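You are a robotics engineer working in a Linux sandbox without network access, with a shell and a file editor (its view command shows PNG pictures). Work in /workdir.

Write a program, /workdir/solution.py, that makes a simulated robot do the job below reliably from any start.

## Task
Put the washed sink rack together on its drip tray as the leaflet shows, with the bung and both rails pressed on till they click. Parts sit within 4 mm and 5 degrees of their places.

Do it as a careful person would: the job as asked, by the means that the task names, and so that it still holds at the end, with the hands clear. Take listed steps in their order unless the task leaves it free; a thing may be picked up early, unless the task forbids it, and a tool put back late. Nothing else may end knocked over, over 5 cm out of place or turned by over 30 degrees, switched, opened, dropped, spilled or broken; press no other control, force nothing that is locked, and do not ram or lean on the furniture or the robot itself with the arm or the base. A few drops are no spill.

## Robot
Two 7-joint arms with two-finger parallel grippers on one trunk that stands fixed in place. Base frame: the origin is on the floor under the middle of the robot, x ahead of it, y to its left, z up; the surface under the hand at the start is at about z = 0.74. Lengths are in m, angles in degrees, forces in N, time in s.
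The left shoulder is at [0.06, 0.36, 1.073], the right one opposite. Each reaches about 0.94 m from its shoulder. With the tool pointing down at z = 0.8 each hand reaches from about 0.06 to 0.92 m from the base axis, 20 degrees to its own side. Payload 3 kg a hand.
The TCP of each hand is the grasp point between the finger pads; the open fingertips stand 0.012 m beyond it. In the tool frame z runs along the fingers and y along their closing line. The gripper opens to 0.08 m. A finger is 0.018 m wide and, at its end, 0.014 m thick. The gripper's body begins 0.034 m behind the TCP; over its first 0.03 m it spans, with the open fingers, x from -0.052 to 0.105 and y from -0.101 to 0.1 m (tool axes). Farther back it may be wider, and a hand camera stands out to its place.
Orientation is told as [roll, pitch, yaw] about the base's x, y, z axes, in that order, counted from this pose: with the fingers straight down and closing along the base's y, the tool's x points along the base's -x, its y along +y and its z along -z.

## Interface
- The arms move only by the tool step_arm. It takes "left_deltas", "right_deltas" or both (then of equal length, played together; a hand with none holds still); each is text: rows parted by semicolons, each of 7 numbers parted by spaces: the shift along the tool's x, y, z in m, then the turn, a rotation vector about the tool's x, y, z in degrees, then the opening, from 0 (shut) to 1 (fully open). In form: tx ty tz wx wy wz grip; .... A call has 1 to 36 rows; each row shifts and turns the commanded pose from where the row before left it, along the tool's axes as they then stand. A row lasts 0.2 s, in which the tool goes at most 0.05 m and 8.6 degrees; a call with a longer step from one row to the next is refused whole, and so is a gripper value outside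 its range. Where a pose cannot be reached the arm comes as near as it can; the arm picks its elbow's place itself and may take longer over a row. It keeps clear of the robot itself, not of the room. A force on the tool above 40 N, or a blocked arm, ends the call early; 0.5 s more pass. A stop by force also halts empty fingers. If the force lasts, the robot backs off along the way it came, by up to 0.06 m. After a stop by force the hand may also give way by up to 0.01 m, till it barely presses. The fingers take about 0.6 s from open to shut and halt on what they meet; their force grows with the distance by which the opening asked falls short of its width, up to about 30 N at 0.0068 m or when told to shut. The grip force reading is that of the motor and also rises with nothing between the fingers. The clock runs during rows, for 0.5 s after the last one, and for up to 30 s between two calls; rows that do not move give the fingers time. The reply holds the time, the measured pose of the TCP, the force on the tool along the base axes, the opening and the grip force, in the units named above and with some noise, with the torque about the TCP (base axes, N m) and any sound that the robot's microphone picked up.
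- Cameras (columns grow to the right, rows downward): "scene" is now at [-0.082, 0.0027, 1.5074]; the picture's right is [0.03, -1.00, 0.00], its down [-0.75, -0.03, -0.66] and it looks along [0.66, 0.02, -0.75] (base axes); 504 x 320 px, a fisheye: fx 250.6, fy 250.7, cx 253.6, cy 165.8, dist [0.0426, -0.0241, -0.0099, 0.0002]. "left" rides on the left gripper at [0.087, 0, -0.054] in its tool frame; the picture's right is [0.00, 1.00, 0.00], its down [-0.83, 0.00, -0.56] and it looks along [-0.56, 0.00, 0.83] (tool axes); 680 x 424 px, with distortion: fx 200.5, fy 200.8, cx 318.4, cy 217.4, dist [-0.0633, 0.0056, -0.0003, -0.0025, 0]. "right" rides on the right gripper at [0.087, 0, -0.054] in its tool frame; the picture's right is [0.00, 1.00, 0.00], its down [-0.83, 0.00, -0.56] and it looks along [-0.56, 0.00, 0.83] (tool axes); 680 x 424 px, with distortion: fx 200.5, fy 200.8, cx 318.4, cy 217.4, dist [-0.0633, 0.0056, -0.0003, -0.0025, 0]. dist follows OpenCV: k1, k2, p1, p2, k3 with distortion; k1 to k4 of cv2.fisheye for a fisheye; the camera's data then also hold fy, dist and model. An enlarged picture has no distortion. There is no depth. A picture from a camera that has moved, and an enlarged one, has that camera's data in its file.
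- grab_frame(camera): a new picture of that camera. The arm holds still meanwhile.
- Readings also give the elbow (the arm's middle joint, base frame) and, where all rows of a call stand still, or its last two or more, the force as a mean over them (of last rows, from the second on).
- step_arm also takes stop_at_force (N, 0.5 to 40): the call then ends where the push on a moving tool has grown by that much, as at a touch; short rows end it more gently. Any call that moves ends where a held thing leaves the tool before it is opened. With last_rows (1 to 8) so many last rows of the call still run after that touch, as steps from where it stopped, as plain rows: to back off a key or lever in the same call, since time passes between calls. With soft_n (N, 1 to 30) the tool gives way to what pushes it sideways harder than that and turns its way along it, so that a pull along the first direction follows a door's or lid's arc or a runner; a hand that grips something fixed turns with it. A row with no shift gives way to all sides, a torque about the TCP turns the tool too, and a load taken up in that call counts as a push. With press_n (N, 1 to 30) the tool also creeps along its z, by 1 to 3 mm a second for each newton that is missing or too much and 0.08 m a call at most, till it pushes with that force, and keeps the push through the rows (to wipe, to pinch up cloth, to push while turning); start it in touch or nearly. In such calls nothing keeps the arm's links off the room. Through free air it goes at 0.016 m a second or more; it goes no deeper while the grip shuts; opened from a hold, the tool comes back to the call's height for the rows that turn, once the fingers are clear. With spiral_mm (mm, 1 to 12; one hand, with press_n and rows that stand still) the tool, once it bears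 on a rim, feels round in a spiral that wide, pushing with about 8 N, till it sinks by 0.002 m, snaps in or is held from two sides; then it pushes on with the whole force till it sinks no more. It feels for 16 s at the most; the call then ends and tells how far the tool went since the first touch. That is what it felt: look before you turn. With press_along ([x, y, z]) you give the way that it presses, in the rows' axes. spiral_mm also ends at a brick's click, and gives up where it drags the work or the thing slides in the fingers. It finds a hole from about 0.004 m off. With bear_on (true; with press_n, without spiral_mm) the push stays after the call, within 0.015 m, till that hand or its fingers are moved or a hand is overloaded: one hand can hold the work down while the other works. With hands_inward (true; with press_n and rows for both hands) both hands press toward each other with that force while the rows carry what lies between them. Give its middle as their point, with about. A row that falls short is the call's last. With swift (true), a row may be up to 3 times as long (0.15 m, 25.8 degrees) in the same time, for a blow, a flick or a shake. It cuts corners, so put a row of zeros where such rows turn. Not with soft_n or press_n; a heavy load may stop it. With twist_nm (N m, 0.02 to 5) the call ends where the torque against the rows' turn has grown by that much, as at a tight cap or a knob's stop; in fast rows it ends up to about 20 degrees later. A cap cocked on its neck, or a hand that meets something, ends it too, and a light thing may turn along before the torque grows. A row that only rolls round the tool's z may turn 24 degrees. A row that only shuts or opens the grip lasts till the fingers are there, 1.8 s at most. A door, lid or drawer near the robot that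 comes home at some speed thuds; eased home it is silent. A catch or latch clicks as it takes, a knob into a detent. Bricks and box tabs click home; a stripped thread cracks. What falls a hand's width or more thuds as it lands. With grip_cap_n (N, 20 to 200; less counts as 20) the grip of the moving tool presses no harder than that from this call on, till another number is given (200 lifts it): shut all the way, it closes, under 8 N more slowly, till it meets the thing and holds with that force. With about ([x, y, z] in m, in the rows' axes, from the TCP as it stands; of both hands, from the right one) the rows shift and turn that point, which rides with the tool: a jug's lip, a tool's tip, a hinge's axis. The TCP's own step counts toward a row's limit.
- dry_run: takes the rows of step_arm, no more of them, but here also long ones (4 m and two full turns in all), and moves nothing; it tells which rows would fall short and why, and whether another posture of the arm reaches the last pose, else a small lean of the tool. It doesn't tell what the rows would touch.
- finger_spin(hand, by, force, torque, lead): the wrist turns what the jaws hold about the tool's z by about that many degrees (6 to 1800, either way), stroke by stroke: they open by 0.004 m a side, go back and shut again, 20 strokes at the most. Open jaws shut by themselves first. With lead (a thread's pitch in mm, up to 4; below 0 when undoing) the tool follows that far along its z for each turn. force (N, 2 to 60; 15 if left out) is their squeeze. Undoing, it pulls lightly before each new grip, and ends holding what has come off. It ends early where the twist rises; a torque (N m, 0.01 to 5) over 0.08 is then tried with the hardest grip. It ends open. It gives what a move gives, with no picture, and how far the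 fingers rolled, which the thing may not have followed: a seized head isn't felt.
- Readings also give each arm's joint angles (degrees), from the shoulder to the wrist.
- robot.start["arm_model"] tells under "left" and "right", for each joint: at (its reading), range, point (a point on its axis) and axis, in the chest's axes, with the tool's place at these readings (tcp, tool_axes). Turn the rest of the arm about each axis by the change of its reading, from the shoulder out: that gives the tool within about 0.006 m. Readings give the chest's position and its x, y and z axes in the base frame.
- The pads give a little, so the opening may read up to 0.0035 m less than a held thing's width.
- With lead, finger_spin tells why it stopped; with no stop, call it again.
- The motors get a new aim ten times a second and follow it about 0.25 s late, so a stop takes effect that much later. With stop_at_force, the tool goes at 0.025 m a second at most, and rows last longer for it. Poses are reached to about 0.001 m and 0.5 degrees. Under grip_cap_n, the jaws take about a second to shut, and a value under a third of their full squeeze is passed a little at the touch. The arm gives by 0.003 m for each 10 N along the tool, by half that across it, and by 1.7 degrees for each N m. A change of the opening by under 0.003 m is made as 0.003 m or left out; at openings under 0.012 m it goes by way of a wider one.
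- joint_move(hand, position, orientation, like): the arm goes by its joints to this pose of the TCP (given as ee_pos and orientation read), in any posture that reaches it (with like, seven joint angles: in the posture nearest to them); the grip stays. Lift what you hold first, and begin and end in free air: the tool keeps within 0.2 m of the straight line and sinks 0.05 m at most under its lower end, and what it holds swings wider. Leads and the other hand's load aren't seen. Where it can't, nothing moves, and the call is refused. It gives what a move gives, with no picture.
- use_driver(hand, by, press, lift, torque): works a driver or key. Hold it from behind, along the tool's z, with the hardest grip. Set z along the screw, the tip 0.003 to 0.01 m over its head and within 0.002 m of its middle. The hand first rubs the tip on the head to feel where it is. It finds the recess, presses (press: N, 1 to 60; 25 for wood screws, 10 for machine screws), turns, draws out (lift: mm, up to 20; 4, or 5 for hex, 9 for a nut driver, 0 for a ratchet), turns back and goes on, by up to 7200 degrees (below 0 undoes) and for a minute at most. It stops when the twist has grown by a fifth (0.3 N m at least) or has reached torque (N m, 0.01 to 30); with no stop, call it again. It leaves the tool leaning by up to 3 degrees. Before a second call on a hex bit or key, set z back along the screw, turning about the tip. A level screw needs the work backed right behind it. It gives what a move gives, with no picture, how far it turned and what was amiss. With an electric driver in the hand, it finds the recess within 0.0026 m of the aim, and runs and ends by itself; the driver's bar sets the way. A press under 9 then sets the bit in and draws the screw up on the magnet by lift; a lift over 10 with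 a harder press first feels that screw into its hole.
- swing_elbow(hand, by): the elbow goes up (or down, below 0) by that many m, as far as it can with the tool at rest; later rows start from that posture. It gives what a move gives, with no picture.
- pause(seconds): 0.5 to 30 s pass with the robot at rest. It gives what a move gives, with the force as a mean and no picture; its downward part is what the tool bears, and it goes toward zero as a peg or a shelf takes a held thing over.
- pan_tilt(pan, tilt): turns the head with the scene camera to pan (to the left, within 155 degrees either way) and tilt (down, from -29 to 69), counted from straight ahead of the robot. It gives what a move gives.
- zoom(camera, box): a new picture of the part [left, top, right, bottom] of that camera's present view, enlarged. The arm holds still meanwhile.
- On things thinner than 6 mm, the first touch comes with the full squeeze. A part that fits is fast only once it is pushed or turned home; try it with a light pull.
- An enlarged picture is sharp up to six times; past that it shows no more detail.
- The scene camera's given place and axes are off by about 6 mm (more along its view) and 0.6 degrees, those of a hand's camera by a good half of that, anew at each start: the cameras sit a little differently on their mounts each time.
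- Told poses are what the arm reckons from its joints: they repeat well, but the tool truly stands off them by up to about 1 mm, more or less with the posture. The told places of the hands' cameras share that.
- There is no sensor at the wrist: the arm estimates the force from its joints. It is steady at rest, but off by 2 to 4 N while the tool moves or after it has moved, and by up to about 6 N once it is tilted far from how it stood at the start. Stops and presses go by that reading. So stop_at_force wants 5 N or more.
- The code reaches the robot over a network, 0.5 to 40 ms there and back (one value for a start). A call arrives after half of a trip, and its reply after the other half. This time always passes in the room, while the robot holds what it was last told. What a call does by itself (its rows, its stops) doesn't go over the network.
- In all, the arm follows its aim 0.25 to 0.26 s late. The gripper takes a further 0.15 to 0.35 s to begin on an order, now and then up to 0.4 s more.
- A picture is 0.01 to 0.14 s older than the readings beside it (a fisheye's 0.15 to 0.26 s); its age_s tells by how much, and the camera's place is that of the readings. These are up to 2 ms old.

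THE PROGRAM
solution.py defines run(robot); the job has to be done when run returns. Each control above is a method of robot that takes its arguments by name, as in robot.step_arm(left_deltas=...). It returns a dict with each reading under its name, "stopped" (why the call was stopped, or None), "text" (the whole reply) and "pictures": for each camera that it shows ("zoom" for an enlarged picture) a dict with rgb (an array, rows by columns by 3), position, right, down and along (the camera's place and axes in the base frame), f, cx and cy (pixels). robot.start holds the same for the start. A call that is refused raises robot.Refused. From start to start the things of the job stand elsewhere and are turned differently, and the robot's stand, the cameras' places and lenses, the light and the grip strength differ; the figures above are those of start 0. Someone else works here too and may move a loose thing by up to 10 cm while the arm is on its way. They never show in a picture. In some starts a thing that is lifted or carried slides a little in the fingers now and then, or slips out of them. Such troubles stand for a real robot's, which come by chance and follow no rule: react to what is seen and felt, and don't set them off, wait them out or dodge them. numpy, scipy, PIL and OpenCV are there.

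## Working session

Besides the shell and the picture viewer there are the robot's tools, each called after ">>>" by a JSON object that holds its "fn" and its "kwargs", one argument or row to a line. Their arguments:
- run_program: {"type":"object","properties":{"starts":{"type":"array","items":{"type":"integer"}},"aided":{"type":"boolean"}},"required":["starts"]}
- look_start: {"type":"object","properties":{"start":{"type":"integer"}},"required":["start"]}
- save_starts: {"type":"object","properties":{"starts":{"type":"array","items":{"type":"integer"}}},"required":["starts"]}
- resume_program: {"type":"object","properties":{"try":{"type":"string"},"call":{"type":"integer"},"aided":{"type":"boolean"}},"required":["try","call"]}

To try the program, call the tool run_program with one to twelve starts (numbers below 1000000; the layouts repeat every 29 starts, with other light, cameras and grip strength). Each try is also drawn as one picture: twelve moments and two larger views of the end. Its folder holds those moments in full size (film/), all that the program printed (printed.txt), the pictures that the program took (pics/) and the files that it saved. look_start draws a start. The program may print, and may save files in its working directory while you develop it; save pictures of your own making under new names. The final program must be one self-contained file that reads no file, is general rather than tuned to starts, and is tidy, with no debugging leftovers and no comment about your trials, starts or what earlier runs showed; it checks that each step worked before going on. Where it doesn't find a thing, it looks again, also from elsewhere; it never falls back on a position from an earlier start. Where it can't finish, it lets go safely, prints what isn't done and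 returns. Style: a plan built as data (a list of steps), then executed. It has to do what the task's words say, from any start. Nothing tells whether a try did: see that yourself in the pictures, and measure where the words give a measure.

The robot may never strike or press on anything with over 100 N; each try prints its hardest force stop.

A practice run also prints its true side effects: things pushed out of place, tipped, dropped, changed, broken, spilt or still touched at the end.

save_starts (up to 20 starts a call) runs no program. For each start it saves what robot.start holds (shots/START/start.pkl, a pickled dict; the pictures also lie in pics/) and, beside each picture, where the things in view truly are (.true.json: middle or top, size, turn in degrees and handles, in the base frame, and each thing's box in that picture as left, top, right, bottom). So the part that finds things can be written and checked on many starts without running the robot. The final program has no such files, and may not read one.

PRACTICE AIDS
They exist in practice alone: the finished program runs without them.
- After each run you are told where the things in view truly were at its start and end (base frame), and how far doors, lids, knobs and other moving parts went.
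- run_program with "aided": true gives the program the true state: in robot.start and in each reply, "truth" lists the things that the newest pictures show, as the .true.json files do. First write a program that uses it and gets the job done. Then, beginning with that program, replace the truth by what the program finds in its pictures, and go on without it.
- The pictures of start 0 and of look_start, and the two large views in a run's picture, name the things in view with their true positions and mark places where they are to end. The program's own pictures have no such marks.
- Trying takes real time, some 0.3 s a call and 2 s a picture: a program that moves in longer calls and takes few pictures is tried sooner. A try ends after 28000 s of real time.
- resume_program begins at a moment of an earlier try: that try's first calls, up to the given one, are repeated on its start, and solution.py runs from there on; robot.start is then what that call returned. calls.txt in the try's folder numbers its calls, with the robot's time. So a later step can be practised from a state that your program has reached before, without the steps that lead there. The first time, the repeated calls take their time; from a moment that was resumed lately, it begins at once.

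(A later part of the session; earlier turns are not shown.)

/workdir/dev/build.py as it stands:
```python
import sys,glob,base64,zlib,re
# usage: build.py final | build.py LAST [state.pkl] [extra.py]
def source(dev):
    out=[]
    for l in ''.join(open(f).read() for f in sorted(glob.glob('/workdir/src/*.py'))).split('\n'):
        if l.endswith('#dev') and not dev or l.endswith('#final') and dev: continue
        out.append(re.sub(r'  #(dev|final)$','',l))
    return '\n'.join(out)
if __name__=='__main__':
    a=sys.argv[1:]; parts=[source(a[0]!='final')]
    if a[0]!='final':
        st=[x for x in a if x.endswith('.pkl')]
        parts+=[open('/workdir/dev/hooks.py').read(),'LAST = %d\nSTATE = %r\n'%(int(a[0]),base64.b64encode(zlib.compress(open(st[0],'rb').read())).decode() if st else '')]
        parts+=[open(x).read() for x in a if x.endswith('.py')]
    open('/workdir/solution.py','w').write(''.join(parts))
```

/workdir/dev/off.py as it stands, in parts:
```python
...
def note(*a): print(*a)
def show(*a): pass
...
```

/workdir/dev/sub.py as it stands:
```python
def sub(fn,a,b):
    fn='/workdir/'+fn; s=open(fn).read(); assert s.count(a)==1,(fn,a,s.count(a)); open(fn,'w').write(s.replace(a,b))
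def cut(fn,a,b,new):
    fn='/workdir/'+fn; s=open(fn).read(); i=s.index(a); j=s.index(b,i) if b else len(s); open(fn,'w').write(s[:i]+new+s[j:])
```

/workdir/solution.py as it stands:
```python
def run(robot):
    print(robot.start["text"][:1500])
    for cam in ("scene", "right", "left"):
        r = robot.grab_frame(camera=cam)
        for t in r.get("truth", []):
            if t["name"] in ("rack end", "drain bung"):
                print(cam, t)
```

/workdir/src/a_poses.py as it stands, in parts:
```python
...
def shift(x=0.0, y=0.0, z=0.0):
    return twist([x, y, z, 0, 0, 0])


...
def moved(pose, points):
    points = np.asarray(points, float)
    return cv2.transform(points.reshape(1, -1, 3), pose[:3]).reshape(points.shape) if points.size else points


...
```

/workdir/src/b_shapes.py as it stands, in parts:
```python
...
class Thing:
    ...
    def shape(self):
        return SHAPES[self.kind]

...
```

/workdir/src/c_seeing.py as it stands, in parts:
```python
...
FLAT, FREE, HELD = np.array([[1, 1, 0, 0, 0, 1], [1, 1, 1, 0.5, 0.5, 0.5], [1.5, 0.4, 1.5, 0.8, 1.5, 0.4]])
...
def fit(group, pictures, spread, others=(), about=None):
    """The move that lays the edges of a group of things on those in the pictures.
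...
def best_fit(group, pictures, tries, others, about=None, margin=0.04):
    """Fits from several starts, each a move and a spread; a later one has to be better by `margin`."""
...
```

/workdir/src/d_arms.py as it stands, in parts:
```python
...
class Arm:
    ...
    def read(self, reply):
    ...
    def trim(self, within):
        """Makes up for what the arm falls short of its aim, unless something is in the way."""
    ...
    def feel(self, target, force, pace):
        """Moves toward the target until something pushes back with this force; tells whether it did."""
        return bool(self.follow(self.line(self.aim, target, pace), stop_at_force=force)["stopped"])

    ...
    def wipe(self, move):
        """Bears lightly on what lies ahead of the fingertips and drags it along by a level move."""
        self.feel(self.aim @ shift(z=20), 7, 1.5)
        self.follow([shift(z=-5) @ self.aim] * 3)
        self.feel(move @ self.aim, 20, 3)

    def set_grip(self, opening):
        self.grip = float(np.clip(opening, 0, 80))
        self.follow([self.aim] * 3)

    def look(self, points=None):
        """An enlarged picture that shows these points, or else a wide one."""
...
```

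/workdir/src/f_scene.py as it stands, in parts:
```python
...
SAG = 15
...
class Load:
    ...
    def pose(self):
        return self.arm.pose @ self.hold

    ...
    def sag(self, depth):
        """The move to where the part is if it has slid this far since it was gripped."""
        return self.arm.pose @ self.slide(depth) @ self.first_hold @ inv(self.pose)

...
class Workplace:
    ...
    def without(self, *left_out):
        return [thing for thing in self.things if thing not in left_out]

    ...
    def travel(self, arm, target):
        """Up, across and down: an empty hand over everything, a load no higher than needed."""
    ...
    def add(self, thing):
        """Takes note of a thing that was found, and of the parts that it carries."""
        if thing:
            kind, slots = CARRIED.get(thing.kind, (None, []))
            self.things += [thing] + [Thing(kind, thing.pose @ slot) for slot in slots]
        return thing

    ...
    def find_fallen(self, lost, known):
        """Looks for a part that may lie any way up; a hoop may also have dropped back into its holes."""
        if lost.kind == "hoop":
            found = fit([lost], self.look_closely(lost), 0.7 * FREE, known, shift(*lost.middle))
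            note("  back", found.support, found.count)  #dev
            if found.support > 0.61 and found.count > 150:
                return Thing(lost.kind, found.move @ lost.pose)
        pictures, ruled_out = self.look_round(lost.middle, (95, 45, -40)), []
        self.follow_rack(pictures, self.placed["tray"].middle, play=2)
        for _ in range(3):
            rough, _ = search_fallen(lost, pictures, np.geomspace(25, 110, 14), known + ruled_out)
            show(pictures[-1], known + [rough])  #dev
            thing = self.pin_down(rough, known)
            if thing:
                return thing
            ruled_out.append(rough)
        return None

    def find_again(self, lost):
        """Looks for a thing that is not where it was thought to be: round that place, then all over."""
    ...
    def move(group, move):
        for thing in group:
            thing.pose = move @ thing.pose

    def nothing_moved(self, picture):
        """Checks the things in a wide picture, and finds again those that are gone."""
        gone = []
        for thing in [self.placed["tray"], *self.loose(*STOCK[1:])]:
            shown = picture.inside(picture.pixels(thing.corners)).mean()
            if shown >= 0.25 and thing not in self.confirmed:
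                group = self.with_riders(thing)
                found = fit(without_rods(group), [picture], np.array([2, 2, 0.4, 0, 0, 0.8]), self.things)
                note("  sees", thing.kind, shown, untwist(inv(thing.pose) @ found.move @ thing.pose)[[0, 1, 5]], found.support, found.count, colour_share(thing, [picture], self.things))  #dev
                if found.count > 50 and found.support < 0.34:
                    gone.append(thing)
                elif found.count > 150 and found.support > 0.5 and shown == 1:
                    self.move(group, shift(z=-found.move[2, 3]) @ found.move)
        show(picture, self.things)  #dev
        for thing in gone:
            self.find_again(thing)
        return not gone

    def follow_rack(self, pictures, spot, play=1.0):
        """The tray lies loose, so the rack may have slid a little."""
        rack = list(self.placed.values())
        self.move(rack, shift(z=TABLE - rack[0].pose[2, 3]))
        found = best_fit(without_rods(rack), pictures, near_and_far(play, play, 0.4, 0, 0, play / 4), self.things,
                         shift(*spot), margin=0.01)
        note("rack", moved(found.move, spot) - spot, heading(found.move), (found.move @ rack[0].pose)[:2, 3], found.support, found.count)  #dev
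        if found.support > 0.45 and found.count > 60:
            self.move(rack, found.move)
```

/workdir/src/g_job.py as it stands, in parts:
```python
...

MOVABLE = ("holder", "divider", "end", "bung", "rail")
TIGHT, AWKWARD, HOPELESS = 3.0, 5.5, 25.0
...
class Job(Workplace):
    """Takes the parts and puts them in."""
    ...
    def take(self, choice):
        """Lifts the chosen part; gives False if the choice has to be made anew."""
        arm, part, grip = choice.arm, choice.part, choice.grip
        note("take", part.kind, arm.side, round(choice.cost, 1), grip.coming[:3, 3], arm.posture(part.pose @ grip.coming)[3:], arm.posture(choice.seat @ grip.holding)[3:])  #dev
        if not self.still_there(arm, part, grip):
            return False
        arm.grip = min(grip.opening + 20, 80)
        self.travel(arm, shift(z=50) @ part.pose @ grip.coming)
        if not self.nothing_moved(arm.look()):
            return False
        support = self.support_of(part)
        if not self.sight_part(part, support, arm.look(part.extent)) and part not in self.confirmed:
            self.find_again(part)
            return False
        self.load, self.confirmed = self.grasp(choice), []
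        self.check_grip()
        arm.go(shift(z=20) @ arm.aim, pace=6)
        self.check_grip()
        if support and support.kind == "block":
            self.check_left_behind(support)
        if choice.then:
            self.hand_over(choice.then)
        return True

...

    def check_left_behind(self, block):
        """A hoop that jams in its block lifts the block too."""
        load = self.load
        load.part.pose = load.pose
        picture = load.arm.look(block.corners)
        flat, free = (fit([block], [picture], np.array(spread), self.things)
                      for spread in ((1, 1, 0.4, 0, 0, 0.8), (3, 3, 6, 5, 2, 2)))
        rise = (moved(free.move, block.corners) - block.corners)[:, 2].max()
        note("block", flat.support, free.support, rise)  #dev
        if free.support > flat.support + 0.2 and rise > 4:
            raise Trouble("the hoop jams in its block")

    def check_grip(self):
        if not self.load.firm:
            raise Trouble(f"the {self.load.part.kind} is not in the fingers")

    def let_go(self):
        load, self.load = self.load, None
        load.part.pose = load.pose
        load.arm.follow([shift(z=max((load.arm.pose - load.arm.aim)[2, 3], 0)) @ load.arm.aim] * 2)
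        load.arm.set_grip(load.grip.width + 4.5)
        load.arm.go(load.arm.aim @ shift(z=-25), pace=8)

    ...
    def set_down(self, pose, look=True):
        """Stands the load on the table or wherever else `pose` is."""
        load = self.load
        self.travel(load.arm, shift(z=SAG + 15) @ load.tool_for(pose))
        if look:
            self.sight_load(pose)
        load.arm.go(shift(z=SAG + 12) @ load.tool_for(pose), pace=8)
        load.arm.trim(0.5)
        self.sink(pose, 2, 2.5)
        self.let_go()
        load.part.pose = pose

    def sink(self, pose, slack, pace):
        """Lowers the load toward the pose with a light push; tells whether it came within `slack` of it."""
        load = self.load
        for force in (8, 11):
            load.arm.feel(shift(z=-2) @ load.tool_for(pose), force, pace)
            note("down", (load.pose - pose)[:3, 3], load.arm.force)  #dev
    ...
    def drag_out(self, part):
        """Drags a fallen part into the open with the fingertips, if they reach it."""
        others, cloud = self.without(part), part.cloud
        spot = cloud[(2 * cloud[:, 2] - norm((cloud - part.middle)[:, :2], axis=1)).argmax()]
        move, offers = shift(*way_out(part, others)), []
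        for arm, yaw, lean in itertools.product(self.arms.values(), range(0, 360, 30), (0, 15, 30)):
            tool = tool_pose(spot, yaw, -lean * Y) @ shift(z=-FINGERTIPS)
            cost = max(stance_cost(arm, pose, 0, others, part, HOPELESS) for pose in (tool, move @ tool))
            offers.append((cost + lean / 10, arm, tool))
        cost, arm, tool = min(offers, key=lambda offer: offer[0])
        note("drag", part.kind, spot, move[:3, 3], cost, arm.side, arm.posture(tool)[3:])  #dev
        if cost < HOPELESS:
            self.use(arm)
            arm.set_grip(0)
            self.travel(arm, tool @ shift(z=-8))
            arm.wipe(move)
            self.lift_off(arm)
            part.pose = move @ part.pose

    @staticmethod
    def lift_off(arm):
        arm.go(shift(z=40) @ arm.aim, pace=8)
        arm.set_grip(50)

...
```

>>> {"fn": "resume_program", "kwargs": {
  "try": "071_start7017",
  "call": 93,
  "aided": true
}}

```text
start 7017: the program ran to its end; ended at 200 s after 3 calls; force stops 0; side effects: sr end1 is still touched; picture: runs/073_start7017/film.png
truly, at the start (base frame, m): rack end middle [0.808, -0.122, 0.77], turned -99.0 degrees; rack end middle [0.819, -0.183, 0.77], turned 89.0 degrees; rack rod middle [0.679, 0.415, 0.759], turned -171.0 degrees; rack rod middle [0.71, 0.42, 0.759], turned -171.0 degrees; rack rod middle [0.742, 0.425, 0.759], turned -171.0 degrees; rack rod middle [0.773, 0.429, 0.759], turned -171.0 degrees; rack rod middle [0.805, 0.434, 0.759], turned -171.0 degrees; rack rod middle [0.837, 0.439, 0.759], turned -171.0 degrees; rack rod middle [0.868, 0.444, 0.759], turned -171.0 degrees; plate hoop middle [0.917, -0.246, 0.778], turned -91.0 degrees; plate hoop middle [0.916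, -0.286, 0.778], turned -91.0 degrees; chopstick holder middle [0.748, -0.252, 0.785], turned -116.0 degrees; cross divider middle [0.753, -0.342, 0.792], turned -123.0 degrees; drain bung middle [0.623, -0.138, 0.752], turned -85.0 degrees; clamp rail middle [0.565, 0.237, 0.747], turned 9.0 degrees; clamp rail middle [0.6, 0.01, 0.747], turned -14.0 degrees
truly, at the end (base frame, m): rack end middle [0.775, 0.018, 0.774], turned -90.0 degrees; rack end middle [0.819, -0.184, 0.77], turned 89.0 degrees; rack rod middle [0.679, 0.415, 0.759], turned -171.0 degrees; rack rod middle [0.71, 0.42, 0.759], turned -171.0 degrees; rack rod middle [0.742, 0.425, 0.759], turned -171.0 degrees; rack rod middle [0.773, 0.429, 0.759], turned -171.0 degrees; rack rod middle [0.805, 0.434, 0.759], turned -171.0 degrees; rack rod middle [0.837, 0.439, 0.759], turned -171.0 degrees; rack rod middle [0.868, 0.444, 0.759], turned -171.0 degrees; plate hoop middle [0.917, -0.246, 0.778], turned -91.0 degrees; plate hoop middle [0.916, -0.286, 0.778], turned -91.0 degrees; chopstick holder middle [0.559, -0.339, 0.785], turned -116.0 degrees; cross divider middle [0.753, -0.342, 0.792], turned -123.0 degrees; drain bung middle [0.715, -0.038, 0.76], turned -34.0 degrees; clamp rail middle [0.565, 0.237, 0.747], turned 9.0 degrees; clamp rail middle [0.6, 0.01, 0.747], turned -14.0 degrees
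t: 199.9
left_ee_pos: [0.4801, 0.4701, 1.0198]
left_orientation: [0.0, 0.0, 0.0]
left_force: [-0.8, 2.2, -0.7]
left_mean force: [-0.76, 2.17, -0.77]
left_moment: [-0.12, -0.07, 0.16]
left_opening: 0.08
left_grip_force: 0.0
left_joint angles: [-8.6, -15.8, -6.0, 144.0, -2.1, 51.9, -13.2]
left_elbow: [0.0519, 0.367, 1.399]
right_ee_pos: [0.8082, -0.184, 0.7964]
right_orientation: [0.4, 16.2, 179.3]
right_force: [1.0, 0.4, 2.7]
right_mean force: [0.61, 0.41, 2.21]
right_moment: [-0.01, -0.03, -0.01]
right_opening: 0.0235
right_grip_force: 29.1
right_joint angles: [3.0, 55.0, 12.8, 81.4, -27.2, 30.8, -148.4]
right_elbow: [0.3639, -0.326, 1.188]
right joints allow a turn about the tool's z of: [310.0, -70.0]
chest position: [-0.0, 0.0, 1.0729]
chest axes: [[1.0, 0.0, 0.0], [0.0, 1.0, 0.0], [0.0, 0.0, 1.0]]
head pan, tilt: [-3.4, 46.2]
scene {'name': 'rack end', 'centre': [0.775, 0.018, 0.774], 'size': [0.024, 0.196, 0.06], 'yaw': -90.0, 'tilt': 0, 'foot_top_z': [0.744, 0.804]}
scene {'name': 'rack end', 'centre': [0.819, -0.184, 0.77], 'size': [0.024, 0.196, 0.06], 'yaw': 89.0, 'tilt': 0, 'foot_top_z': [0.74, 0.8]}
scene {'name': 'drain bung', 'centre': [0.715, -0.038, 0.76], 'size': [0.026, 0.026, 0.025], 'yaw': -34.0, 'tilt': 0, 'foot_top_z': [0.747, 0.772]}
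right {'name': 'rack end', 'centre': [0.775, 0.018, 0.774], 'size': [0.024, 0.196, 0.06], 'yaw': -90.0, 'tilt': 0, 'foot_top_z': [0.744, 0.804]}
right {'name': 'rack end', 'centre': [0.819, -0.184, 0.77], 'size': [0.024, 0.196, 0.06], 'yaw': 89.0, 'tilt': 0, 'foot_top_z': [0.74, 0.8]}
right {'name': 'drain bung', 'centre': [0.715, -0.038, 0.76], 'size': [0.026, 0.026, 0.025], 'yaw': -34.0, 'tilt': 0, 'foot_top_z': [0.747, 0.772]}
left {'name': 'rack end', 'centre': [0.775, 0.018, 0.774], 'size': [0.024, 0.196, 0.06], 'yaw': -90.0, 'tilt': 0, 'foot_top_z': [0.744, 0.804]}
left {'name': 'rack end', 'centre': [0.819, -0.184, 0.77], 'size': [0.024, 0.196, 0.06], 'yaw': 89.0, 'tilt': 0, 'foot_top_z': [0.74, 0.8]}
left {'name': 'drain bung', 'centre': [0.715, -0.038, 0.76], 'size': [0.026, 0.026, 0.025], 'yaw': -34.0, 'tilt': 0, 'foot_top_z': [0.747, 0.772]}
```

>>> {"fn": "resume_program", "kwargs": {
  "try": "071_start7017",
  "call": 114,
  "aided": true
}}

```text
start 7017: the program ran to its end; ended at 269 s after 3 calls; force stops 1, the hardest at 44 N; side effects: none; picture: runs/074_start7017/film.png
truly, at the start (base frame, m): rack end middle [0.808, -0.122, 0.77], turned -99.0 degrees; rack end middle [0.819, -0.183, 0.77], turned 89.0 degrees; rack rod middle [0.679, 0.415, 0.759], turned -171.0 degrees; rack rod middle [0.71, 0.42, 0.759], turned -171.0 degrees; rack rod middle [0.742, 0.425, 0.759], turned -171.0 degrees; rack rod middle [0.773, 0.429, 0.759], turned -171.0 degrees; rack rod middle [0.805, 0.434, 0.759], turned -171.0 degrees; rack rod middle [0.837, 0.439, 0.759], turned -171.0 degrees; rack rod middle [0.868, 0.444, 0.759], turned -171.0 degrees; plate hoop middle [0.917, -0.246, 0.778], turned -91.0 degrees; plate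 hoop middle [0.916, -0.286, 0.778], turned -91.0 degrees; chopstick holder middle [0.748, -0.252, 0.785], turned -116.0 degrees; cross divider middle [0.753, -0.342, 0.792], turned -123.0 degrees; drain bung middle [0.623, -0.138, 0.752], turned -85.0 degrees; clamp rail middle [0.565, 0.237, 0.747], turned 9.0 degrees; clamp rail middle [0.6, 0.01, 0.747], turned -14.0 degrees
truly, at the end (base frame, m): rack end middle [0.775, 0.018, 0.774], turned -90.0 degrees; rack end middle [0.777, 0.076, 0.774], turned 91.0 degrees; rack rod middle [0.679, 0.415, 0.759], turned -171.0 degrees; rack rod middle [0.71, 0.42, 0.759], turned -171.0 degrees; rack rod middle [0.742, 0.425, 0.759], turned -171.0 degrees; rack rod middle [0.773, 0.429, 0.759], turned -171.0 degrees; rack rod middle [0.805, 0.434, 0.759], turned -171.0 degrees; rack rod middle [0.837, 0.439, 0.759], turned -171.0 degrees; rack rod middle [0.868, 0.444, 0.759], turned -171.0 degrees; plate hoop middle [0.917, -0.246, 0.778], turned -91.0 degrees; plate hoop middle [0.916, -0.286, 0.778], turned -91.0 degrees; chopstick holder middle [0.559, -0.339, 0.785], turned -116.0 degrees; cross divider middle [0.753, -0.342, 0.792], turned -123.0 degrees; drain bung middle [0.715, -0.038, 0.76], turned -34.0 degrees; clamp rail middle [0.565, 0.237, 0.747], turned 9.0 degrees; clamp rail middle [0.6, 0.01, 0.747], turned -14.0 degrees
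t: 268.8
left_ee_pos: [0.7866, 0.0719, 0.9401]
left_orientation: [0.0, -0.1, 23.3]
left_force: [0.2, 1.3, -0.2]
left_mean force: [0.26, 1.3, -0.27]
left_moment: [0.02, 0.02, 0.05]
left_opening: 0.0
left_grip_force: 22.8
left_joint angles: [17.3, 53.9, 8.0, 55.3, -6.9, 71.2, 47.5]
left_elbow: [0.3459, 0.2591, 1.1931]
right_ee_pos: [0.4893, -0.477, 0.9855]
right_orientation: [-0.8, 1.4, 0.7]
right_force: [0.2, 1.1, 2.1]
right_mean force: [0.21, 1.2, 2.21]
right_moment: [-0.14, 0.08, -0.17]
right_opening: 0.0276
right_grip_force: 0.0
right_joint angles: [-8.4, -10.2, -6.5, 143.6, -3.0, 47.7, -13.5]
right_elbow: [0.083, -0.3731, 1.3989]
left joints allow a turn about the tool's z of: [270.0, -80.0]
chest position: [-0.0, 0.0, 1.0729]
chest axes: [[1.0, 0.0, 0.0], [0.0, 1.0, 0.0], [0.0, 0.0, 1.0]]
head pan, tilt: [-3.4, 46.2]
stops so far: 1, the hardest at 44 N
scene {'name': 'rack end', 'centre': [0.775, 0.018, 0.774], 'size': [0.024, 0.196, 0.06], 'yaw': -90.0, 'tilt': 0, 'foot_top_z': [0.744, 0.804]}
scene {'name': 'rack end', 'centre': [0.777, 0.076, 0.774], 'size': [0.024, 0.196, 0.06], 'yaw': 91.0, 'tilt': 0, 'foot_top_z': [0.744, 0.804]}
scene {'name': 'drain bung', 'centre': [0.715, -0.038, 0.76], 'size': [0.026, 0.026, 0.025], 'yaw': -34.0, 'tilt': 0, 'foot_top_z': [0.747, 0.772]}
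right {'name': 'rack end', 'centre': [0.775, 0.018, 0.774], 'size': [0.024, 0.196, 0.06], 'yaw': -90.0, 'tilt': 0, 'foot_top_z': [0.744, 0.804]}
right {'name': 'rack end', 'centre': [0.777, 0.076, 0.774], 'size': [0.024, 0.196, 0.06], 'yaw': 91.0, 'tilt': 0, 'foot_top_z': [0.744, 0.804]}
right {'name': 'drain bung', 'centre': [0.715, -0.038, 0.76], 'size': [0.026, 0.026, 0.025], 'yaw': -34.0, 'tilt': 0, 'foot_top_z': [0.747, 0.772]}
left {'name': 'rack end', 'centre': [0.775, 0.018, 0.774], 'size': [0.024, 0.196, 0.06], 'yaw': -90.0, 'tilt': 0, 'foot_top_z': [0.744, 0.804]}
left {'name': 'rack end', 'centre': [0.777, 0.076, 0.774], 'size': [0.024, 0.196, 0.06], 'yaw': 91.0, 'tilt': 0, 'foot_top_z': [0.744, 0.804]}
left {'name': 'drain bung', 'centre': [0.715, -0.038, 0.76], 'size': [0.026, 0.026, 0.025], 'yaw': -34.0, 'tilt': 0, 'foot_top_z': [0.747, 0.772]}
```

```bash
cd /workdir && sed -n '/^@dataclass/,/^def colour_share/p' src/c_seeing.py | head -150; grep -n "^def " src/c_seeing.py; cat dev/x_droptest.py
```

```text
@dataclass
class Fit:
    """A move, and the share and the number of the model's edge points that the pictures bear out."""
    move: np.ndarray
    support: float = 0.0
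    count: int = 0


def best_shift(slopes, offsets, weights, spread, reach):
    """Searches all over `spread` for the move that puts the most points on edges."""
    random = np.random.default_rng(0)
    some = random.permutation(len(slopes))[:400]
    slopes, offsets, weights = (values[some].astype(np.float32) for values in (slopes, offsets, weights))
    misses = -0.5 * (np.linspace(-reach, reach, 121, dtype=np.float32) - offsets[..., None]) ** 2
    rows, to_cells = 121 * np.arange(len(some), dtype=np.int32), slopes.T.copy() * np.float32(60 / reach)
    travel = np.sqrt((slopes ** 2).mean(0)) + 1e-9
    moves = random.uniform(-2.2, 2.2, (4000, 6)) * spread
    moves[0] = 0
    for blur in np.geomspace(max(reach / 7, 0.5), 0.3, 5):
        table = (weights[..., None] * np.exp(misses / np.float32(blur ** 2))).max(1)
        table[:, [0, -1]] = 0
        cells = np.clip(np.einsum("ij,jk->ik", moves.astype(np.float32), to_cells) + 60.5, 0, 120).astype(np.int32)
        scores = table.take(cells + rows).mean(1) - 0.004 * ((moves / spread) ** 2).sum(1)
        best = moves[np.argsort(-scores)[:60]]
        noise = random.normal(size=(1440, 6)) * np.minimum(0.5 * blur / travel, 0.5 * spread)
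        moves = np.r_[best, np.repeat(best, 24, axis=0) + noise]
    return best[0]


def fit(group, pictures, spread, others=(), about=None):
    """The move that lays the edges of a group of things on those in the pictures.

    `spread` tells how far off the group may be: three shifts and three turns in the frame `about`.
    """
    about = upright_at(group[0].pose) if about is None else about
    spread = np.maximum(spread, 1e-3)
    radius = max(norm(thing.corners - about[:3, 3], axis=1).max() for thing in group)
    wide = np.clip(2.5 * np.hypot(spread[:3].max(), np.radians(spread[3:].max()) * radius), 2, 16)
    move, rest = np.zeros(6), [other for other in others if other not in group]
    for stage, reach in enumerate((wide, 2.0, 1.2)):
        trial = [Thing(thing.kind, about @ twist(move) @ inv(about) @ thing.pose) for thing in group]
        parts = []
        for picture, thing in itertools.product(pictures, trial):
            points, along, across = model_edges(thing, picture, trial + rest)
            if len(points):
                way = across @ about[:3, :3]
                slopes = np.c_[way, np.radians(np.cross(moved(inv(about), points) - move[:3], way))]
                parts.append((slopes, *edge_offers(picture, points, along, across, reach, thing.shape.bright_top)))
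        if sum(len(part[0]) for part in parts) < 12:
            return Fit(np.eye(4))
        slopes, offsets, weights, pixel = map(np.concatenate, zip(*parts))
        if stage == 0:
            move = best_shift(slopes, offsets, weights, spread, reach)
            continue
        step = np.zeros(6)
        for blur in (0.6, 0.5, 0.4, 0.3) if stage == 1 else (0.35, 0.3, 0.25, 0.25):
            blur = np.hypot(blur, 0.45 * pixel)
            near = weights * np.exp(-0.5 * ((offsets - (slopes @ step)[:, None]) / blur[:, None]) ** 2)
            total = near.sum(1) + 1e-9
            trusted = slopes.T * total / (total + 0.25) / (1.0 + (2 * pixel) ** 2)
            pull = trusted @ ((near * offsets).sum(1) / total)
            step = np.linalg.solve(trusted @ slopes + np.diag(spread ** -2.0), pull - move / spread ** 2)
        move = move + step
    return Fit(about @ twist(move) @ inv(about), np.minimum(total, 1).mean(), len(total))


def best_fit(group, pictures, tries, others, about=None, margin=0.04):
    """Fits from several starts, each a move and a spread; a later one has to be better by `margin`."""
    best, rest = None, [other for other in others if other not in group]
    for lead, spread in tries:
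        found = fit([Thing(thing.kind, lead @ thing.pose) for thing in group], pictures, spread, rest, about)
        if not best or (found.support > best.support + margin and found.count > 0.7 * best.count):
            best = Fit(found.move @ lead, found.support, found.count)
    return best


def right_way_round(thing, pictures, others):
    """The thing, or a flipped one in its stead if the pictures bear that out better."""
    if not thing.shape.flips:
        return thing
    rest, offers = [other for other in others if other is not thing], []
    for flip in [np.eye(4), *thing.shape.flips]:
        pose = thing.pose @ flip
        found = fit([Thing(thing.kind, pose)], pictures, FREE, rest, shift(*thing.middle))
        evidence = (found.support - 0.4) * found.count
        offers.append((evidence - 5, Thing(thing.kind, found.move @ pose)) if offers else (evidence, thing))
    note("  flips", thing.kind, np.round([offer[0] for offer in offers]))  #dev
    return max(offers, key=lambda offer: offer[0])[1]


def near_and_far(*spread):
    return [(np.eye(4), times * np.array(spread)) for times in (1, 3)]


def rod_slide(rod, picture):
    """The move along its axis that lays the rod's nearer end on the first edge across it, or None."""
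    eye = moved(inv(rod.pose), picture.camera[:3, 3])
    way, ticks = np.sign(eye[0]), np.arange(-25, 25, 0.2)
    angles = np.arctan2(eye[2], eye[1]) + np.radians(np.linspace(-45, 45, 9))
    arc = np.c_[np.full(9, way * (ROD_HALF - ROD_CHAMFER)), ROD_RADIUS * np.cos(angles), ROD_RADIUS * np.sin(angles)]
    colours = picture.sample(picture.pixels(moved(rod.pose, arc + way * ticks[:, None, None] * X)))
    slope = np.median(norm(colours[4:] - colours[:-4], axis=2), axis=1)
    peaks = np.flatnonzero((slope[:-1] > 11) & (slope[:-1] >= slope[1:]))
    places, strong = ticks[peaks + 2], slope[peaks] > slope.max() / 4
    if not strong.any():
        return None
    # Faint edges are reflections, unless they lie just before a strong one.
    return shift(*way * places[places > places[strong][0] - 3.1][0] * rod.pose[:3, 0])


def locate(part, picture, tries, others, about=None, margin=0.04):
    """Fits one part in a close picture."""
    found = best_fit([part], [picture], tries, others, about, margin)
    if part.kind != "rod":
        return found
    slide = rod_slide(Thing("rod", found.move @ part.pose), picture)
    note("  slide", None if slide is None else slide[:3, 3])  #dev
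    return Fit(found.move) if slide is None else Fit(slide @ found.move, found.support, found.count)


def colour_share(thing, pictures, others=()):
125:def model_edges(thing, picture, others):
150:def edge_offers(picture, points, along, across, reach, rising):
187:def best_shift(slopes, offsets, weights, spread, reach):
208:def fit(group, pictures, spread, others=(), about=None):
245:def best_fit(group, pictures, tries, others, about=None, margin=0.04):
255:def right_way_round(thing, pictures, others):
269:def near_and_far(*spread):
273:def rod_slide(rod, picture):
289:def locate(part, picture, tries, others, about=None, margin=0.04):
299:def colour_share(thing, pictures, others=()):
312:def poses_by_colour(shape, pictures, area, stance, turns, known):
349:def edge_scores(shape, poses, pictures):
369:def distinct(shape, poses, count, apart):
378:def likely_poses(kind, pictures, area, stance, turns, count, known=()):
387:def ground_under(things, spot):
399:def settle(shape, turns, places, ground, tip):
413:def fallen_poses(guess, pictures, scatters, known):
447:def table_colour(pictures):
459:def calibrate(arm, tray, pictures):

# ---- drops on purpose, to try the recovery
import random
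_armed, _job = [], []
_glide = Arm.glide
def _drop_glide(arm, poses):
    job = _job[0] if _job else None
    if _armed and job.load and job.load.part.kind == _armed[0][0] and norm((poses[-1] - arm.aim)[:2, 3]) > 40:
        k = max(2, int(_armed.pop()[1] * len(poses)))
        arm.follow(poses[:k])
        if job.load.part.kind in TILT:
            part = job.load.pose; up = shift(z=TILT[job.load.part.kind][1]); sgn = 1 if k % 2 else -1
            tilted = up @ part @ spin(X, sgn * TILT[job.load.part.kind][0], job.load.part.shape.middle) @ inv(job.load.hold)
            _glide(arm, arm.line(arm.aim, up @ arm.aim) + arm.line(up @ arm.aim, tilted)); poses, k = [arm.aim], 0
        arm.grip = job.load.grip.width + 6
        arm.follow([arm.aim] * 4); arm.set_grip(0)
        raise Trouble('let fall on purpose')
    _glide(arm, poses)
Arm.glide = _drop_glide
_do = Job.do
def _drop_do(job, step):
    _job[:] = [job]; _armed.clear()
    if step.name in DROPS: _armed.append((step.kind, random.Random(int(job.things[0].pose[0, 3] * 7) + len(job.placed) + SALT).uniform(0.0, 0.9)))
    try: _do(job, step)
    except Trouble as t:
        print('GAVE UP', t)
        if step.name == 'holder': raise
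        if job.load: job.free_hand()
Job.do = _drop_do
_free = Job.free_hand
def _free_dump(job):
    _free(job); _dump(job, len([n for n in job.placed if n != 'tray']))
Job.free_hand = _free_dump
TILT = {}
```

```bash
cd /workdir && for f in runs/06[4-8]*/notes.txt; do awk '/LOST/{l=1} l&&/ rack /{print $(NF-1), $NF; l=0}' $f; done | sort -n | awk '{printf "%s/%s ", $1,$2}' | cut -c1-700; echo
python3 - <<'E'
exec(open('/workdir/dev/sub.py').read())
sub('src/g_job.py','''        arm.go(shift(z=20) @ arm.aim, pace=6)
        self.check_grip()
        if support and''','''        arm.go(shift(z=LIFT) @ arm.aim, pace=6)
        self.check_grip()
        if part.kind in GRIPPED_DEEP and self.stays_behind():
            self.stand(self.load.origin)
            return False
        if support and''')
sub('src/g_job.py','''MOVABLE = (''','''# A part is first lifted this far; the fingers may slide that far up some parts and still hold them.
LIFT, GRIPPED_DEEP = 20, ("end", "holder")

MOVABLE = (''')
sub('src/g_job.py','''    def check_left_behind(self, block):''','''    def stays_behind(self):
        """Looks whether the load has slid so far on being lifted that it hangs by the very fingertips."""
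        load = self.load
        load.part.pose = load.pose
        picture = load.arm.look(np.r_[load.part.corners, moved(load.origin, load.part.shape.corners)])
        tries = [(load.sag(depth), HELD) for depth in range(0, LIFT + 1, 5)]
        found = best_fit([load.part], [picture], tries, self.things, picture.tool, margin=0.1)
        drop = (load.part.middle - moved(found.move, load.part.middle))[2]
        note("lifted", load.part.kind, drop, found.support, found.count, [(round(f.support, 2), f.count) for f in (best_fit([load.part], [picture], [t], self.things, picture.tool) for t in tries)])  #dev
        show(picture, self.without(load.part) + [Thing(load.part.kind, found.move @ load.part.pose)], "l")  #dev
        return found.support > 0.5 and drop > SAG - 3

    def check_left_behind(self, block):''')
sub('src/g_job.py','''        load.arm.trim(0.5)
        self.sink(pose, 2, 2.5)
        self.let_go()
        load.part.pose = pose
''','''        load.arm.trim(0.5)
        self.stand(pose)

    def stand(self, pose):
        """Lowers the load, which hangs just over `pose`, and lets go of it."""
        part = self.load.part
        self.sink(pose, 2, 2.5)
        self.let_go()
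        part.pose = pose
''')
sub('src/g_job.py','''            self.travel(arm, tool @ shift(z=-8))
            arm.wipe(move)
            self.lift_off(arm)
            part.pose = move @ part.pose
''','''            self.travel(arm, shift(z=60) @ tool @ shift(z=-8))
            if not arm.feel(tool @ shift(z=-8), 10, 5) or arm.pose[2, 3] < tool[2, 3] + 15:
                arm.wipe(move)
                part.pose = move @ part.pose
            self.lift_off(arm)
''')
sub('src/f_scene.py','''        self.follow_rack(pictures, self.placed["tray"].middle, play=2)
''','''        if self.follow_rack(pictures, self.placed["tray"].middle, play=2).amiss:
            self.find_again(self.placed["tray"])
''')
sub('src/f_scene.py','''        """The tray lies loose, so the rack may have slid a little."""''','''        """The tray lies loose, so the rack may have slid a little; gives its fit."""''')
sub('src/f_scene.py','''            self.move(rack, found.move)
''','''            self.move(rack, found.move)
        return found
''')
sub('src/f_scene.py','''if found.count > 50 and found.support < 0.34:''','''if found.amiss:''')
sub('src/c_seeing.py','''    count: int = 0

''','''    count: int = 0

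    @property
    def amiss(self):
        """Enough of the model should show, and does not."""
        return self.count > 50 and self.support < 0.34

''')
E
cat > dev/x_stay.py <<'E'

# ---- leave the part behind on its first lift, to try the check
_stayed, _sj = set(), []
_sgo = Arm.go
def _stay_go(arm, *targets, pace=30.0):
    job = _sj[0] if _sj else None
    if job and job.load and pace == 6 and job.load.part.kind in GRIPPED_DEEP and job.load.part not in _stayed and abs((targets[0] - arm.aim)[2, 3] - LIFT) < 1e-3:
        _stayed.add(job.load.part); note('STAY on purpose')
        top = job.load.origin[2, 3] + (50 if job.load.part.kind == 'end' else 89)
        rise = min(LIFT, top - (arm.aim[2, 3] - 12) - 4)
        arm.set_grip(job.load.grip.width + 3); _sgo(arm, shift(z=rise) @ arm.aim, pace=6); arm.set_grip(0); note('rise', rise)
    _sgo(arm, *targets, pace=pace)
Arm.go = _stay_go
_sdo = Job.do
def _stay_do(job, step):
    _sj[:] = [job]; _sdo(job, step)
Job.do = _stay_do
E
python3 dev/build.py 3 && python3 -c "import ast; ast.parse(open('solution.py').read())"
```

```text
0.55/109 0.6/585 0.6/590 0.61/1910 0.61/2816 0.61/582 0.61/595 0.62/1645 0.62/2568 0.62/572 0.62/628 0.63/2161 0.63/324 0.63/539 0.63/566 0.63/576 0.63/578 0.63/589 0.64/2726 0.64/536 0.64/566 0.64/573 0.65/1850 0.65/2578 0.65/2659 0.65/553 0.66/545 0.66/559 0.66/784 0.67/1849 0.67/2169 0.67/2694 0.67/315 0.67/3252 0.68/1527 0.69/1288 0.69/1724 0.69/1862 0.69/2023 0.69/2672 0.69/3018 0.7/2129 0.7/2253 0.71/1825 0.71/2082 0.71/2388 0.71/2479 0.72/1313 0.72/1319 0.72/1859 0.72/1874 0.72/1890 0.73/1034 0.73/125 0.73/1658 0.73/2148 0.73/2378 0.75/101 0.75/1293 0.75/2106 0.75/2108 0.75/342 0.75/656 0.75/725 0.76/1415 0.77/1156 0.78/2185 0.79/206 0.8/2001 0.8/340 0.83/2233 0.84/2409 0.85/2169 
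```

>>> {"fn": "run_program", "kwargs": {
  "starts": [7017,7009,7003],
  "aided": true
}}

```text
start 7017: the program ran to its end; ended at 362 s after 155 calls; force stops 0; side effects: none; picture: runs/075_start7017/film.png
truly, at the start (base frame, m): rack end middle [0.808, -0.122, 0.77], turned -99.0 degrees; rack end middle [0.819, -0.183, 0.77], turned 89.0 degrees; rack rod middle [0.679, 0.415, 0.759], turned -171.0 degrees; rack rod middle [0.71, 0.42, 0.759], turned -171.0 degrees; rack rod middle [0.742, 0.425, 0.759], turned -171.0 degrees; rack rod middle [0.773, 0.429, 0.759], turned -171.0 degrees; rack rod middle [0.805, 0.434, 0.759], turned -171.0 degrees; rack rod middle [0.837, 0.439, 0.759], turned -171.0 degrees; rack rod middle [0.868, 0.444, 0.759], turned -171.0 degrees; plate hoop middle [0.917, -0.246, 0.778], turned -91.0 degrees; plate hoop middle [0.916, -0.286, 0.778], turned -91.0 degrees; chopstick holder middle [0.748, -0.252, 0.785], turned -116.0 degrees; cross divider middle [0.753, -0.342, 0.792], turned -123.0 degrees; drain bung middle [0.623, -0.138, 0.752], turned -85.0 degrees; clamp rail middle [0.565, 0.237, 0.747], turned 9.0 degrees; clamp rail middle [0.6, 0.01, 0.747], turned -14.0 degrees
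truly, at the end (base frame, m): rack end middle [0.775, 0.018, 0.774], turned -90.0 degrees; rack end middle [0.775, 0.248, 0.774], turned 90.0 degrees; rack rod middle [0.679, 0.415, 0.759], turned -171.0 degrees; rack rod middle [0.71, 0.42, 0.759], turned -171.0 degrees; rack rod middle [0.742, 0.425, 0.759], turned -171.0 degrees; rack rod middle [0.773, 0.429, 0.759], turned -171.0 degrees; rack rod middle [0.805, 0.434, 0.759], turned -171.0 degrees; rack rod middle [0.837, 0.439, 0.759], turned -171.0 degrees; rack rod middle [0.868, 0.444, 0.759], turned -171.0 degrees; plate hoop middle [0.917, -0.246, 0.778], turned -91.0 degrees; plate hoop middle [0.916, -0.286, 0.778], turned -91.0 degrees; chopstick holder middle [0.83, -0.308, 0.775], turned -138.0 degrees; cross divider middle [0.753, -0.406, 0.759], turned 179.0 degrees; drain bung middle [0.715, -0.039, 0.76], turned -34.0 degrees; clamp rail middle [0.565, 0.237, 0.747], turned 9.0 degrees; clamp rail middle [0.6, 0.01, 0.747], turned -14.0 degrees
78 left end: the right arm was stopped: stopped in row 8 (right hand): the held thing left the tool; the commanded pose is now the measured one
155 real 364 placed 3

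start 7009: the program ran to its end; ended at 270 s after 129 calls; force stops 0; side effects: none; picture: runs/075_start7009/film.png
truly, at the start (base frame, m): rack end middle [0.783, -0.139, 0.77], turned -92.0 degrees; rack end middle [0.844, -0.186, 0.77], turned 87.0 degrees; rack rod middle [0.691, 0.443, 0.759], turned -165.0 degrees; rack rod middle [0.722, 0.451, 0.759], turned -165.0 degrees; rack rod middle [0.753, 0.46, 0.759], turned -165.0 degrees; rack rod middle [0.784, 0.468, 0.759], turned -165.0 degrees; rack rod middle [0.814, 0.476, 0.759], turned -165.0 degrees; rack rod middle [0.845, 0.485, 0.759], turned -165.0 degrees; rack rod middle [0.876, 0.493, 0.759], turned -165.0 degrees; plate hoop middle [0.944, -0.251, 0.778], turned -75.0 degrees; plate hoop middle [0.954, -0.29, 0.778], turned -75.0 degrees; chopstick holder middle [0.811, -0.255, 0.785], turned -115.0 degrees; cross divider middle [0.674, -0.371, 0.792], turned -119.0 degrees; drain bung middle [0.735, -0.246, 0.752], turned -75.0 degrees; clamp rail middle [0.591, 0.236, 0.747], turned 3.0 degrees; clamp rail middle [0.56, -0.002, 0.747], turned 0.0 degrees
truly, at the end (base frame, m): rack end middle [0.774, 0.02, 0.774], turned -91.0 degrees; rack end middle [0.775, 0.25, 0.774], turned 90.0 degrees; rack rod middle [0.691, 0.443, 0.759], turned -165.0 degrees; rack rod middle [0.722, 0.451, 0.759], turned -165.0 degrees; rack rod middle [0.753, 0.46, 0.759], turned -165.0 degrees; rack rod middle [0.784, 0.468, 0.759], turned -165.0 degrees; rack rod middle [0.814, 0.476, 0.759], turned -165.0 degrees; rack rod middle [0.845, 0.485, 0.759], turned -165.0 degrees; rack rod middle [0.876, 0.493, 0.759], turned -165.0 degrees; plate hoop middle [0.944, -0.251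, 0.778], turned -75.0 degrees; plate hoop middle [0.954, -0.29, 0.778], turned -75.0 degrees; chopstick holder middle [0.619, -0.22, 0.785], turned -115.0 degrees; cross divider middle [0.674, -0.371, 0.792], turned -119.0 degrees; drain bung middle [0.714, -0.037, 0.76], turned -65.0 degrees; clamp rail middle [0.591, 0.236, 0.747], turned 3.0 degrees; clamp rail middle [0.56, -0.002, 0.747], turned 0.0 degrees
129 real 270 placed 3

start 7003: the program ran to its end; ended at 273 s after 128 calls; force stops 0; side effects: none; picture: runs/075_start7003/film.png
truly, at the start (base frame, m): rack end middle [0.796, -0.123, 0.77], turned -91.0 degrees; rack end middle [0.801, -0.199, 0.77], turned 92.0 degrees; rack rod middle [0.683, 0.43, 0.759], turned 180.0 degrees; rack rod middle [0.715, 0.43, 0.759], turned 180.0 degrees; rack rod middle [0.747, 0.43, 0.759], turned 180.0 degrees; rack rod middle [0.779, 0.43, 0.759], turned 180.0 degrees; rack rod middle [0.811, 0.43, 0.759], turned 180.0 degrees; rack rod middle [0.843, 0.43, 0.759], turned 180.0 degrees; rack rod middle [0.875, 0.429, 0.759], turned 180.0 degrees; plate hoop middle [0.93, -0.283, 0.778], turned -118.0 degrees; plate hoop middle [0.911, -0.319, 0.778], turned -118.0 degrees; chopstick holder middle [0.79, -0.302, 0.785], turned -114.0 degrees; cross divider middle [0.653, -0.316, 0.792], turned -77.0 degrees; drain bung middle [0.604, -0.116, 0.752], turned -88.0 degrees; clamp rail middle [0.581, 0.256, 0.747], turned 7.0 degrees; clamp rail middle [0.588, 0.015, 0.747], turned -8.0 degrees
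truly, at the end (base frame, m): rack end middle [0.776, 0.021, 0.774], turned -89.0 degrees; rack end middle [0.774, 0.251, 0.774], turned 91.0 degrees; rack rod middle [0.683, 0.43, 0.759], turned 180.0 degrees; rack rod middle [0.715, 0.43, 0.759], turned 180.0 degrees; rack rod middle [0.747, 0.43, 0.759], turned 180.0 degrees; rack rod middle [0.779, 0.43, 0.759], turned 180.0 degrees; rack rod middle [0.811, 0.43, 0.759], turned 180.0 degrees; rack rod middle [0.843, 0.43, 0.759], turned 180.0 degrees; rack rod middle [0.875, 0.429, 0.759], turned 180.0 degrees; plate hoop middle [0.93, -0.283, 0.778], turned -118.0 degrees; plate hoop middle [0.911, -0.319, 0.778], turned -118.0 degrees; chopstick holder middle [0.678, -0.46, 0.785], turned -114.0 degrees; cross divider middle [0.653, -0.316, 0.792], turned -77.0 degrees; drain bung middle [0.716, -0.037, 0.76], turned -118.0 degrees; clamp rail middle [0.581, 0.256, 0.747], turned 7.0 degrees; clamp rail middle [0.588, 0.015, 0.747], turned -8.0 degrees
128 real 271 placed 3
```

```bash
cd /workdir && for d in runs/075_*; do echo $d; grep -E "lifted|STOPPED|LOST|fallen|pinned|drag|make room| take |==|!!" $d/notes.txt | grep -v "before take" | cut -c1-230; done
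```

```text
runs/075_start7003
22 == bung
22 take bung right 0.2 [ 0.  -0.  22.5] [120.   0.  -0.   0.] [89.9  0.  -0.   0. ]
42 == right end
42 take end right 1.0 [-12.2   0.   36.1] [-0.5 -0.1 -8.   0. ] [ 0.4  0.1 -8.   0. ]
52 lifted end -0.89 0.89 153 [(np.float64(0.89), 153), (np.float64(0.89), 153), (np.float64(0.35), 160), (np.float64(0.4), 192), (np.float64(0.39), 204)]
62 == left end
62 make room holder 8.61 2.27 0.02
62 take holder right 0.0 [-0.  0. 77.] [-24.1  -0.   -0.    0. ] [-24.1  -0.   -0.    0. ]
72 lifted holder -0.52 0.79 199 [(np.float64(0.79), 199), (np.float64(0.78), 199), (np.float64(0.33), 199), (np.float64(0.3), 212), (np.float64(0.28), 209)]
82 take end right 2.3 [11.3  0.  36.2] [182.3   0.6 -16.    0. ] [180.6   0.2 -16.    0. ]
94 lifted end -0.26 0.94 138 [(np.float64(0.94), 138), (np.float64(0.87), 135), (np.float64(0.68), 134), (np.float64(0.38), 147), (np.float64(0.29), 154)]
103 take end left 0.1 [-0.  0. 36.] [ 0.6  0.  -0.   0. ] [ 0.6  0.  -0.   0. ]
117 lifted end -0.28 0.91 111 [(np.float64(0.91), 111), (np.float64(0.88), 111), (np.float64(0.44), 121), (np.float64(0.31), 124), (np.float64(0.34), 141)]
128 !! real 271 placed 3
runs/075_start7009
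22 == bung
22 take bung right 4.7 [-2.  -0.4 24.7] [ 30.8   3.  -16.8   0. ] [ 39.9  10.3 -12.3   0. ]
44 == right end
44 take end right 3.3 [-52.   0.  36.] [-1.7 -0.  -0.   0. ] [ 0.1  0.  -0.   0. ]
54 lifted end -1.14 0.85 144 [(np.float64(0.85), 144), (np.float64(0.81), 144), (np.float64(0.29), 159), (np.float64(0.22), 157), (np.float64(0.25), 204)]
65 == left end
65 make room holder 13.77 2.14 0.03
65 take holder right 0.0 [-0.  0. 77.] [-25.   0.  -0.   0.] [-25.   0.  -0.   0.]
76 lifted holder -0.99 0.78 221 [(np.float64(0.78), 221), (np.float64(0.76), 221), (np.float64(0.33), 206), (np.float64(0.32), 206), (np.float64(0.27), 214)]
85 take end right 2.1 [11.3  0.  36.2] [177.3  -0.8 -16.    0. ] [179.9  -0.  -16.    0. ]
96 lifted end -0.65 0.91 138 [(np.float64(0.91), 138), (np.float64(0.83), 138), (np.float64(0.6), 144), (np.float64(0.34), 140), (np.float64(0.27), 149)]
105 take end left 0.1 [-0.  0. 36.] [-0.1  0.  -0.   0. ] [-0.1  0.  -0.   0. ]
118 lifted end -1.28 0.94 108 [(np.float64(0.94), 108), (np.float64(0.84), 108), (np.float64(0.34), 118), (np.float64(0.35), 125), (np.float64(0.32), 133)]
129 !! real 270 placed 3
runs/075_start7017
22 == bung
22 take bung right 0.2 [-0.  -0.  22.5] [40.  0.  0. -0.] [89.9  0.  -0.   0. ]
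44 == right end
44 take end right 1.2 [ 0.8 -0.  36.1] [171.1  -1.2  -7.9   0. ] [180.2   0.   -8.    0. ]
54 lifted end -1.02 0.87 139 [(np.float64(0.87), 139), (np.float64(0.79), 139), (np.float64(0.39), 141), (np.float64(0.28), 147), (np.float64(0.28), 159)]
65 == left end
65 make room holder 11.0 2.22 0.22
65 take holder right 0.2 [-0.  0. 77.] [-25.9  -0.   -0.    0. ] [-25.9  -0.   -0.    0. ]
77 lifted holder -0.77 0.77 199 [(np.float64(0.77), 199), (np.float64(0.73), 199), (np.float64(0.33), 210), (np.float64(0.31), 218), (np.float64(0.28), 220)]
78 STOPPED stopped in row 8 (right hand): the held thing left the tool; the commanded pose is now the measured one
78 !! left end: the right arm was stopped: stopped in row 8 (right hand): the held thing left the tool; the commanded pose is now the measured one
80 LOST holder [ 749.  -253.1  740. ]
86   fallen holder [ 830.1 -308.3  775.3] [-1. -0. -0.] [51. 49. 42. 40. 39. 38.] 0.53
92   fallen holder [ 830.7 -308.3  774.8] [ 1. -0.  0.] [59. 57. 59. 55. 51. 50.] 0.63
92   pinned [ 830.7 -308.3  774.8] [ 1. -0. -0.]
92 take end right 3.2 [26.  0. 42.] [ -0.6  -0.2 -16.    0. ] [  0.2   0.1 -16.    0. ]
94 LOST divider [ 753.  -342.9  740. ]
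108   fallen divider [ 753.9 -406.6  758.6] [-0.6  0.8  0. ] [95. 93. 80. 79. 76. 79.] 0.55
114   fallen divider [ 754.1 -406.5  758.8] [-0.6  0.8  0. ] [98. 95. 87. 85. 85. 80.] 0.6
114   pinned [ 754.1 -406.5  758.8] [-0.6  0.8  0. ]
114 take end right 3.2 [26.  0. 42.] [ -0.7  -0.2 -16.    0. ] [  0.3   0.1 -16.    0. ]
124 lifted end -0.87 0.88 164 [(np.float64(0.88), 164), (np.float64(0.87), 163), (np.float64(0.45), 199), (np.float64(0.35), 212), (np.float64(0.36), 222)]
132 take end left 0.1 [-0.  0. 36.] [ 0.3  0.  -0.   0. ] [ 0.3  0.  -0.   0. ]
144 lifted end -0.82 0.96 121 [(np.float64(0.96), 121), (np.float64(0.9), 123), (np.float64(0.64), 124), (np.float64(0.38), 131), (np.float64(0.42), 139)]
155 !! real 364 placed 3
```

```bash
cd /workdir && python3 dev/build.py 3 dev/x_stay.py && python3 -c "import ast; ast.parse(open('solution.py').read())"
```

```text
(no output)
```

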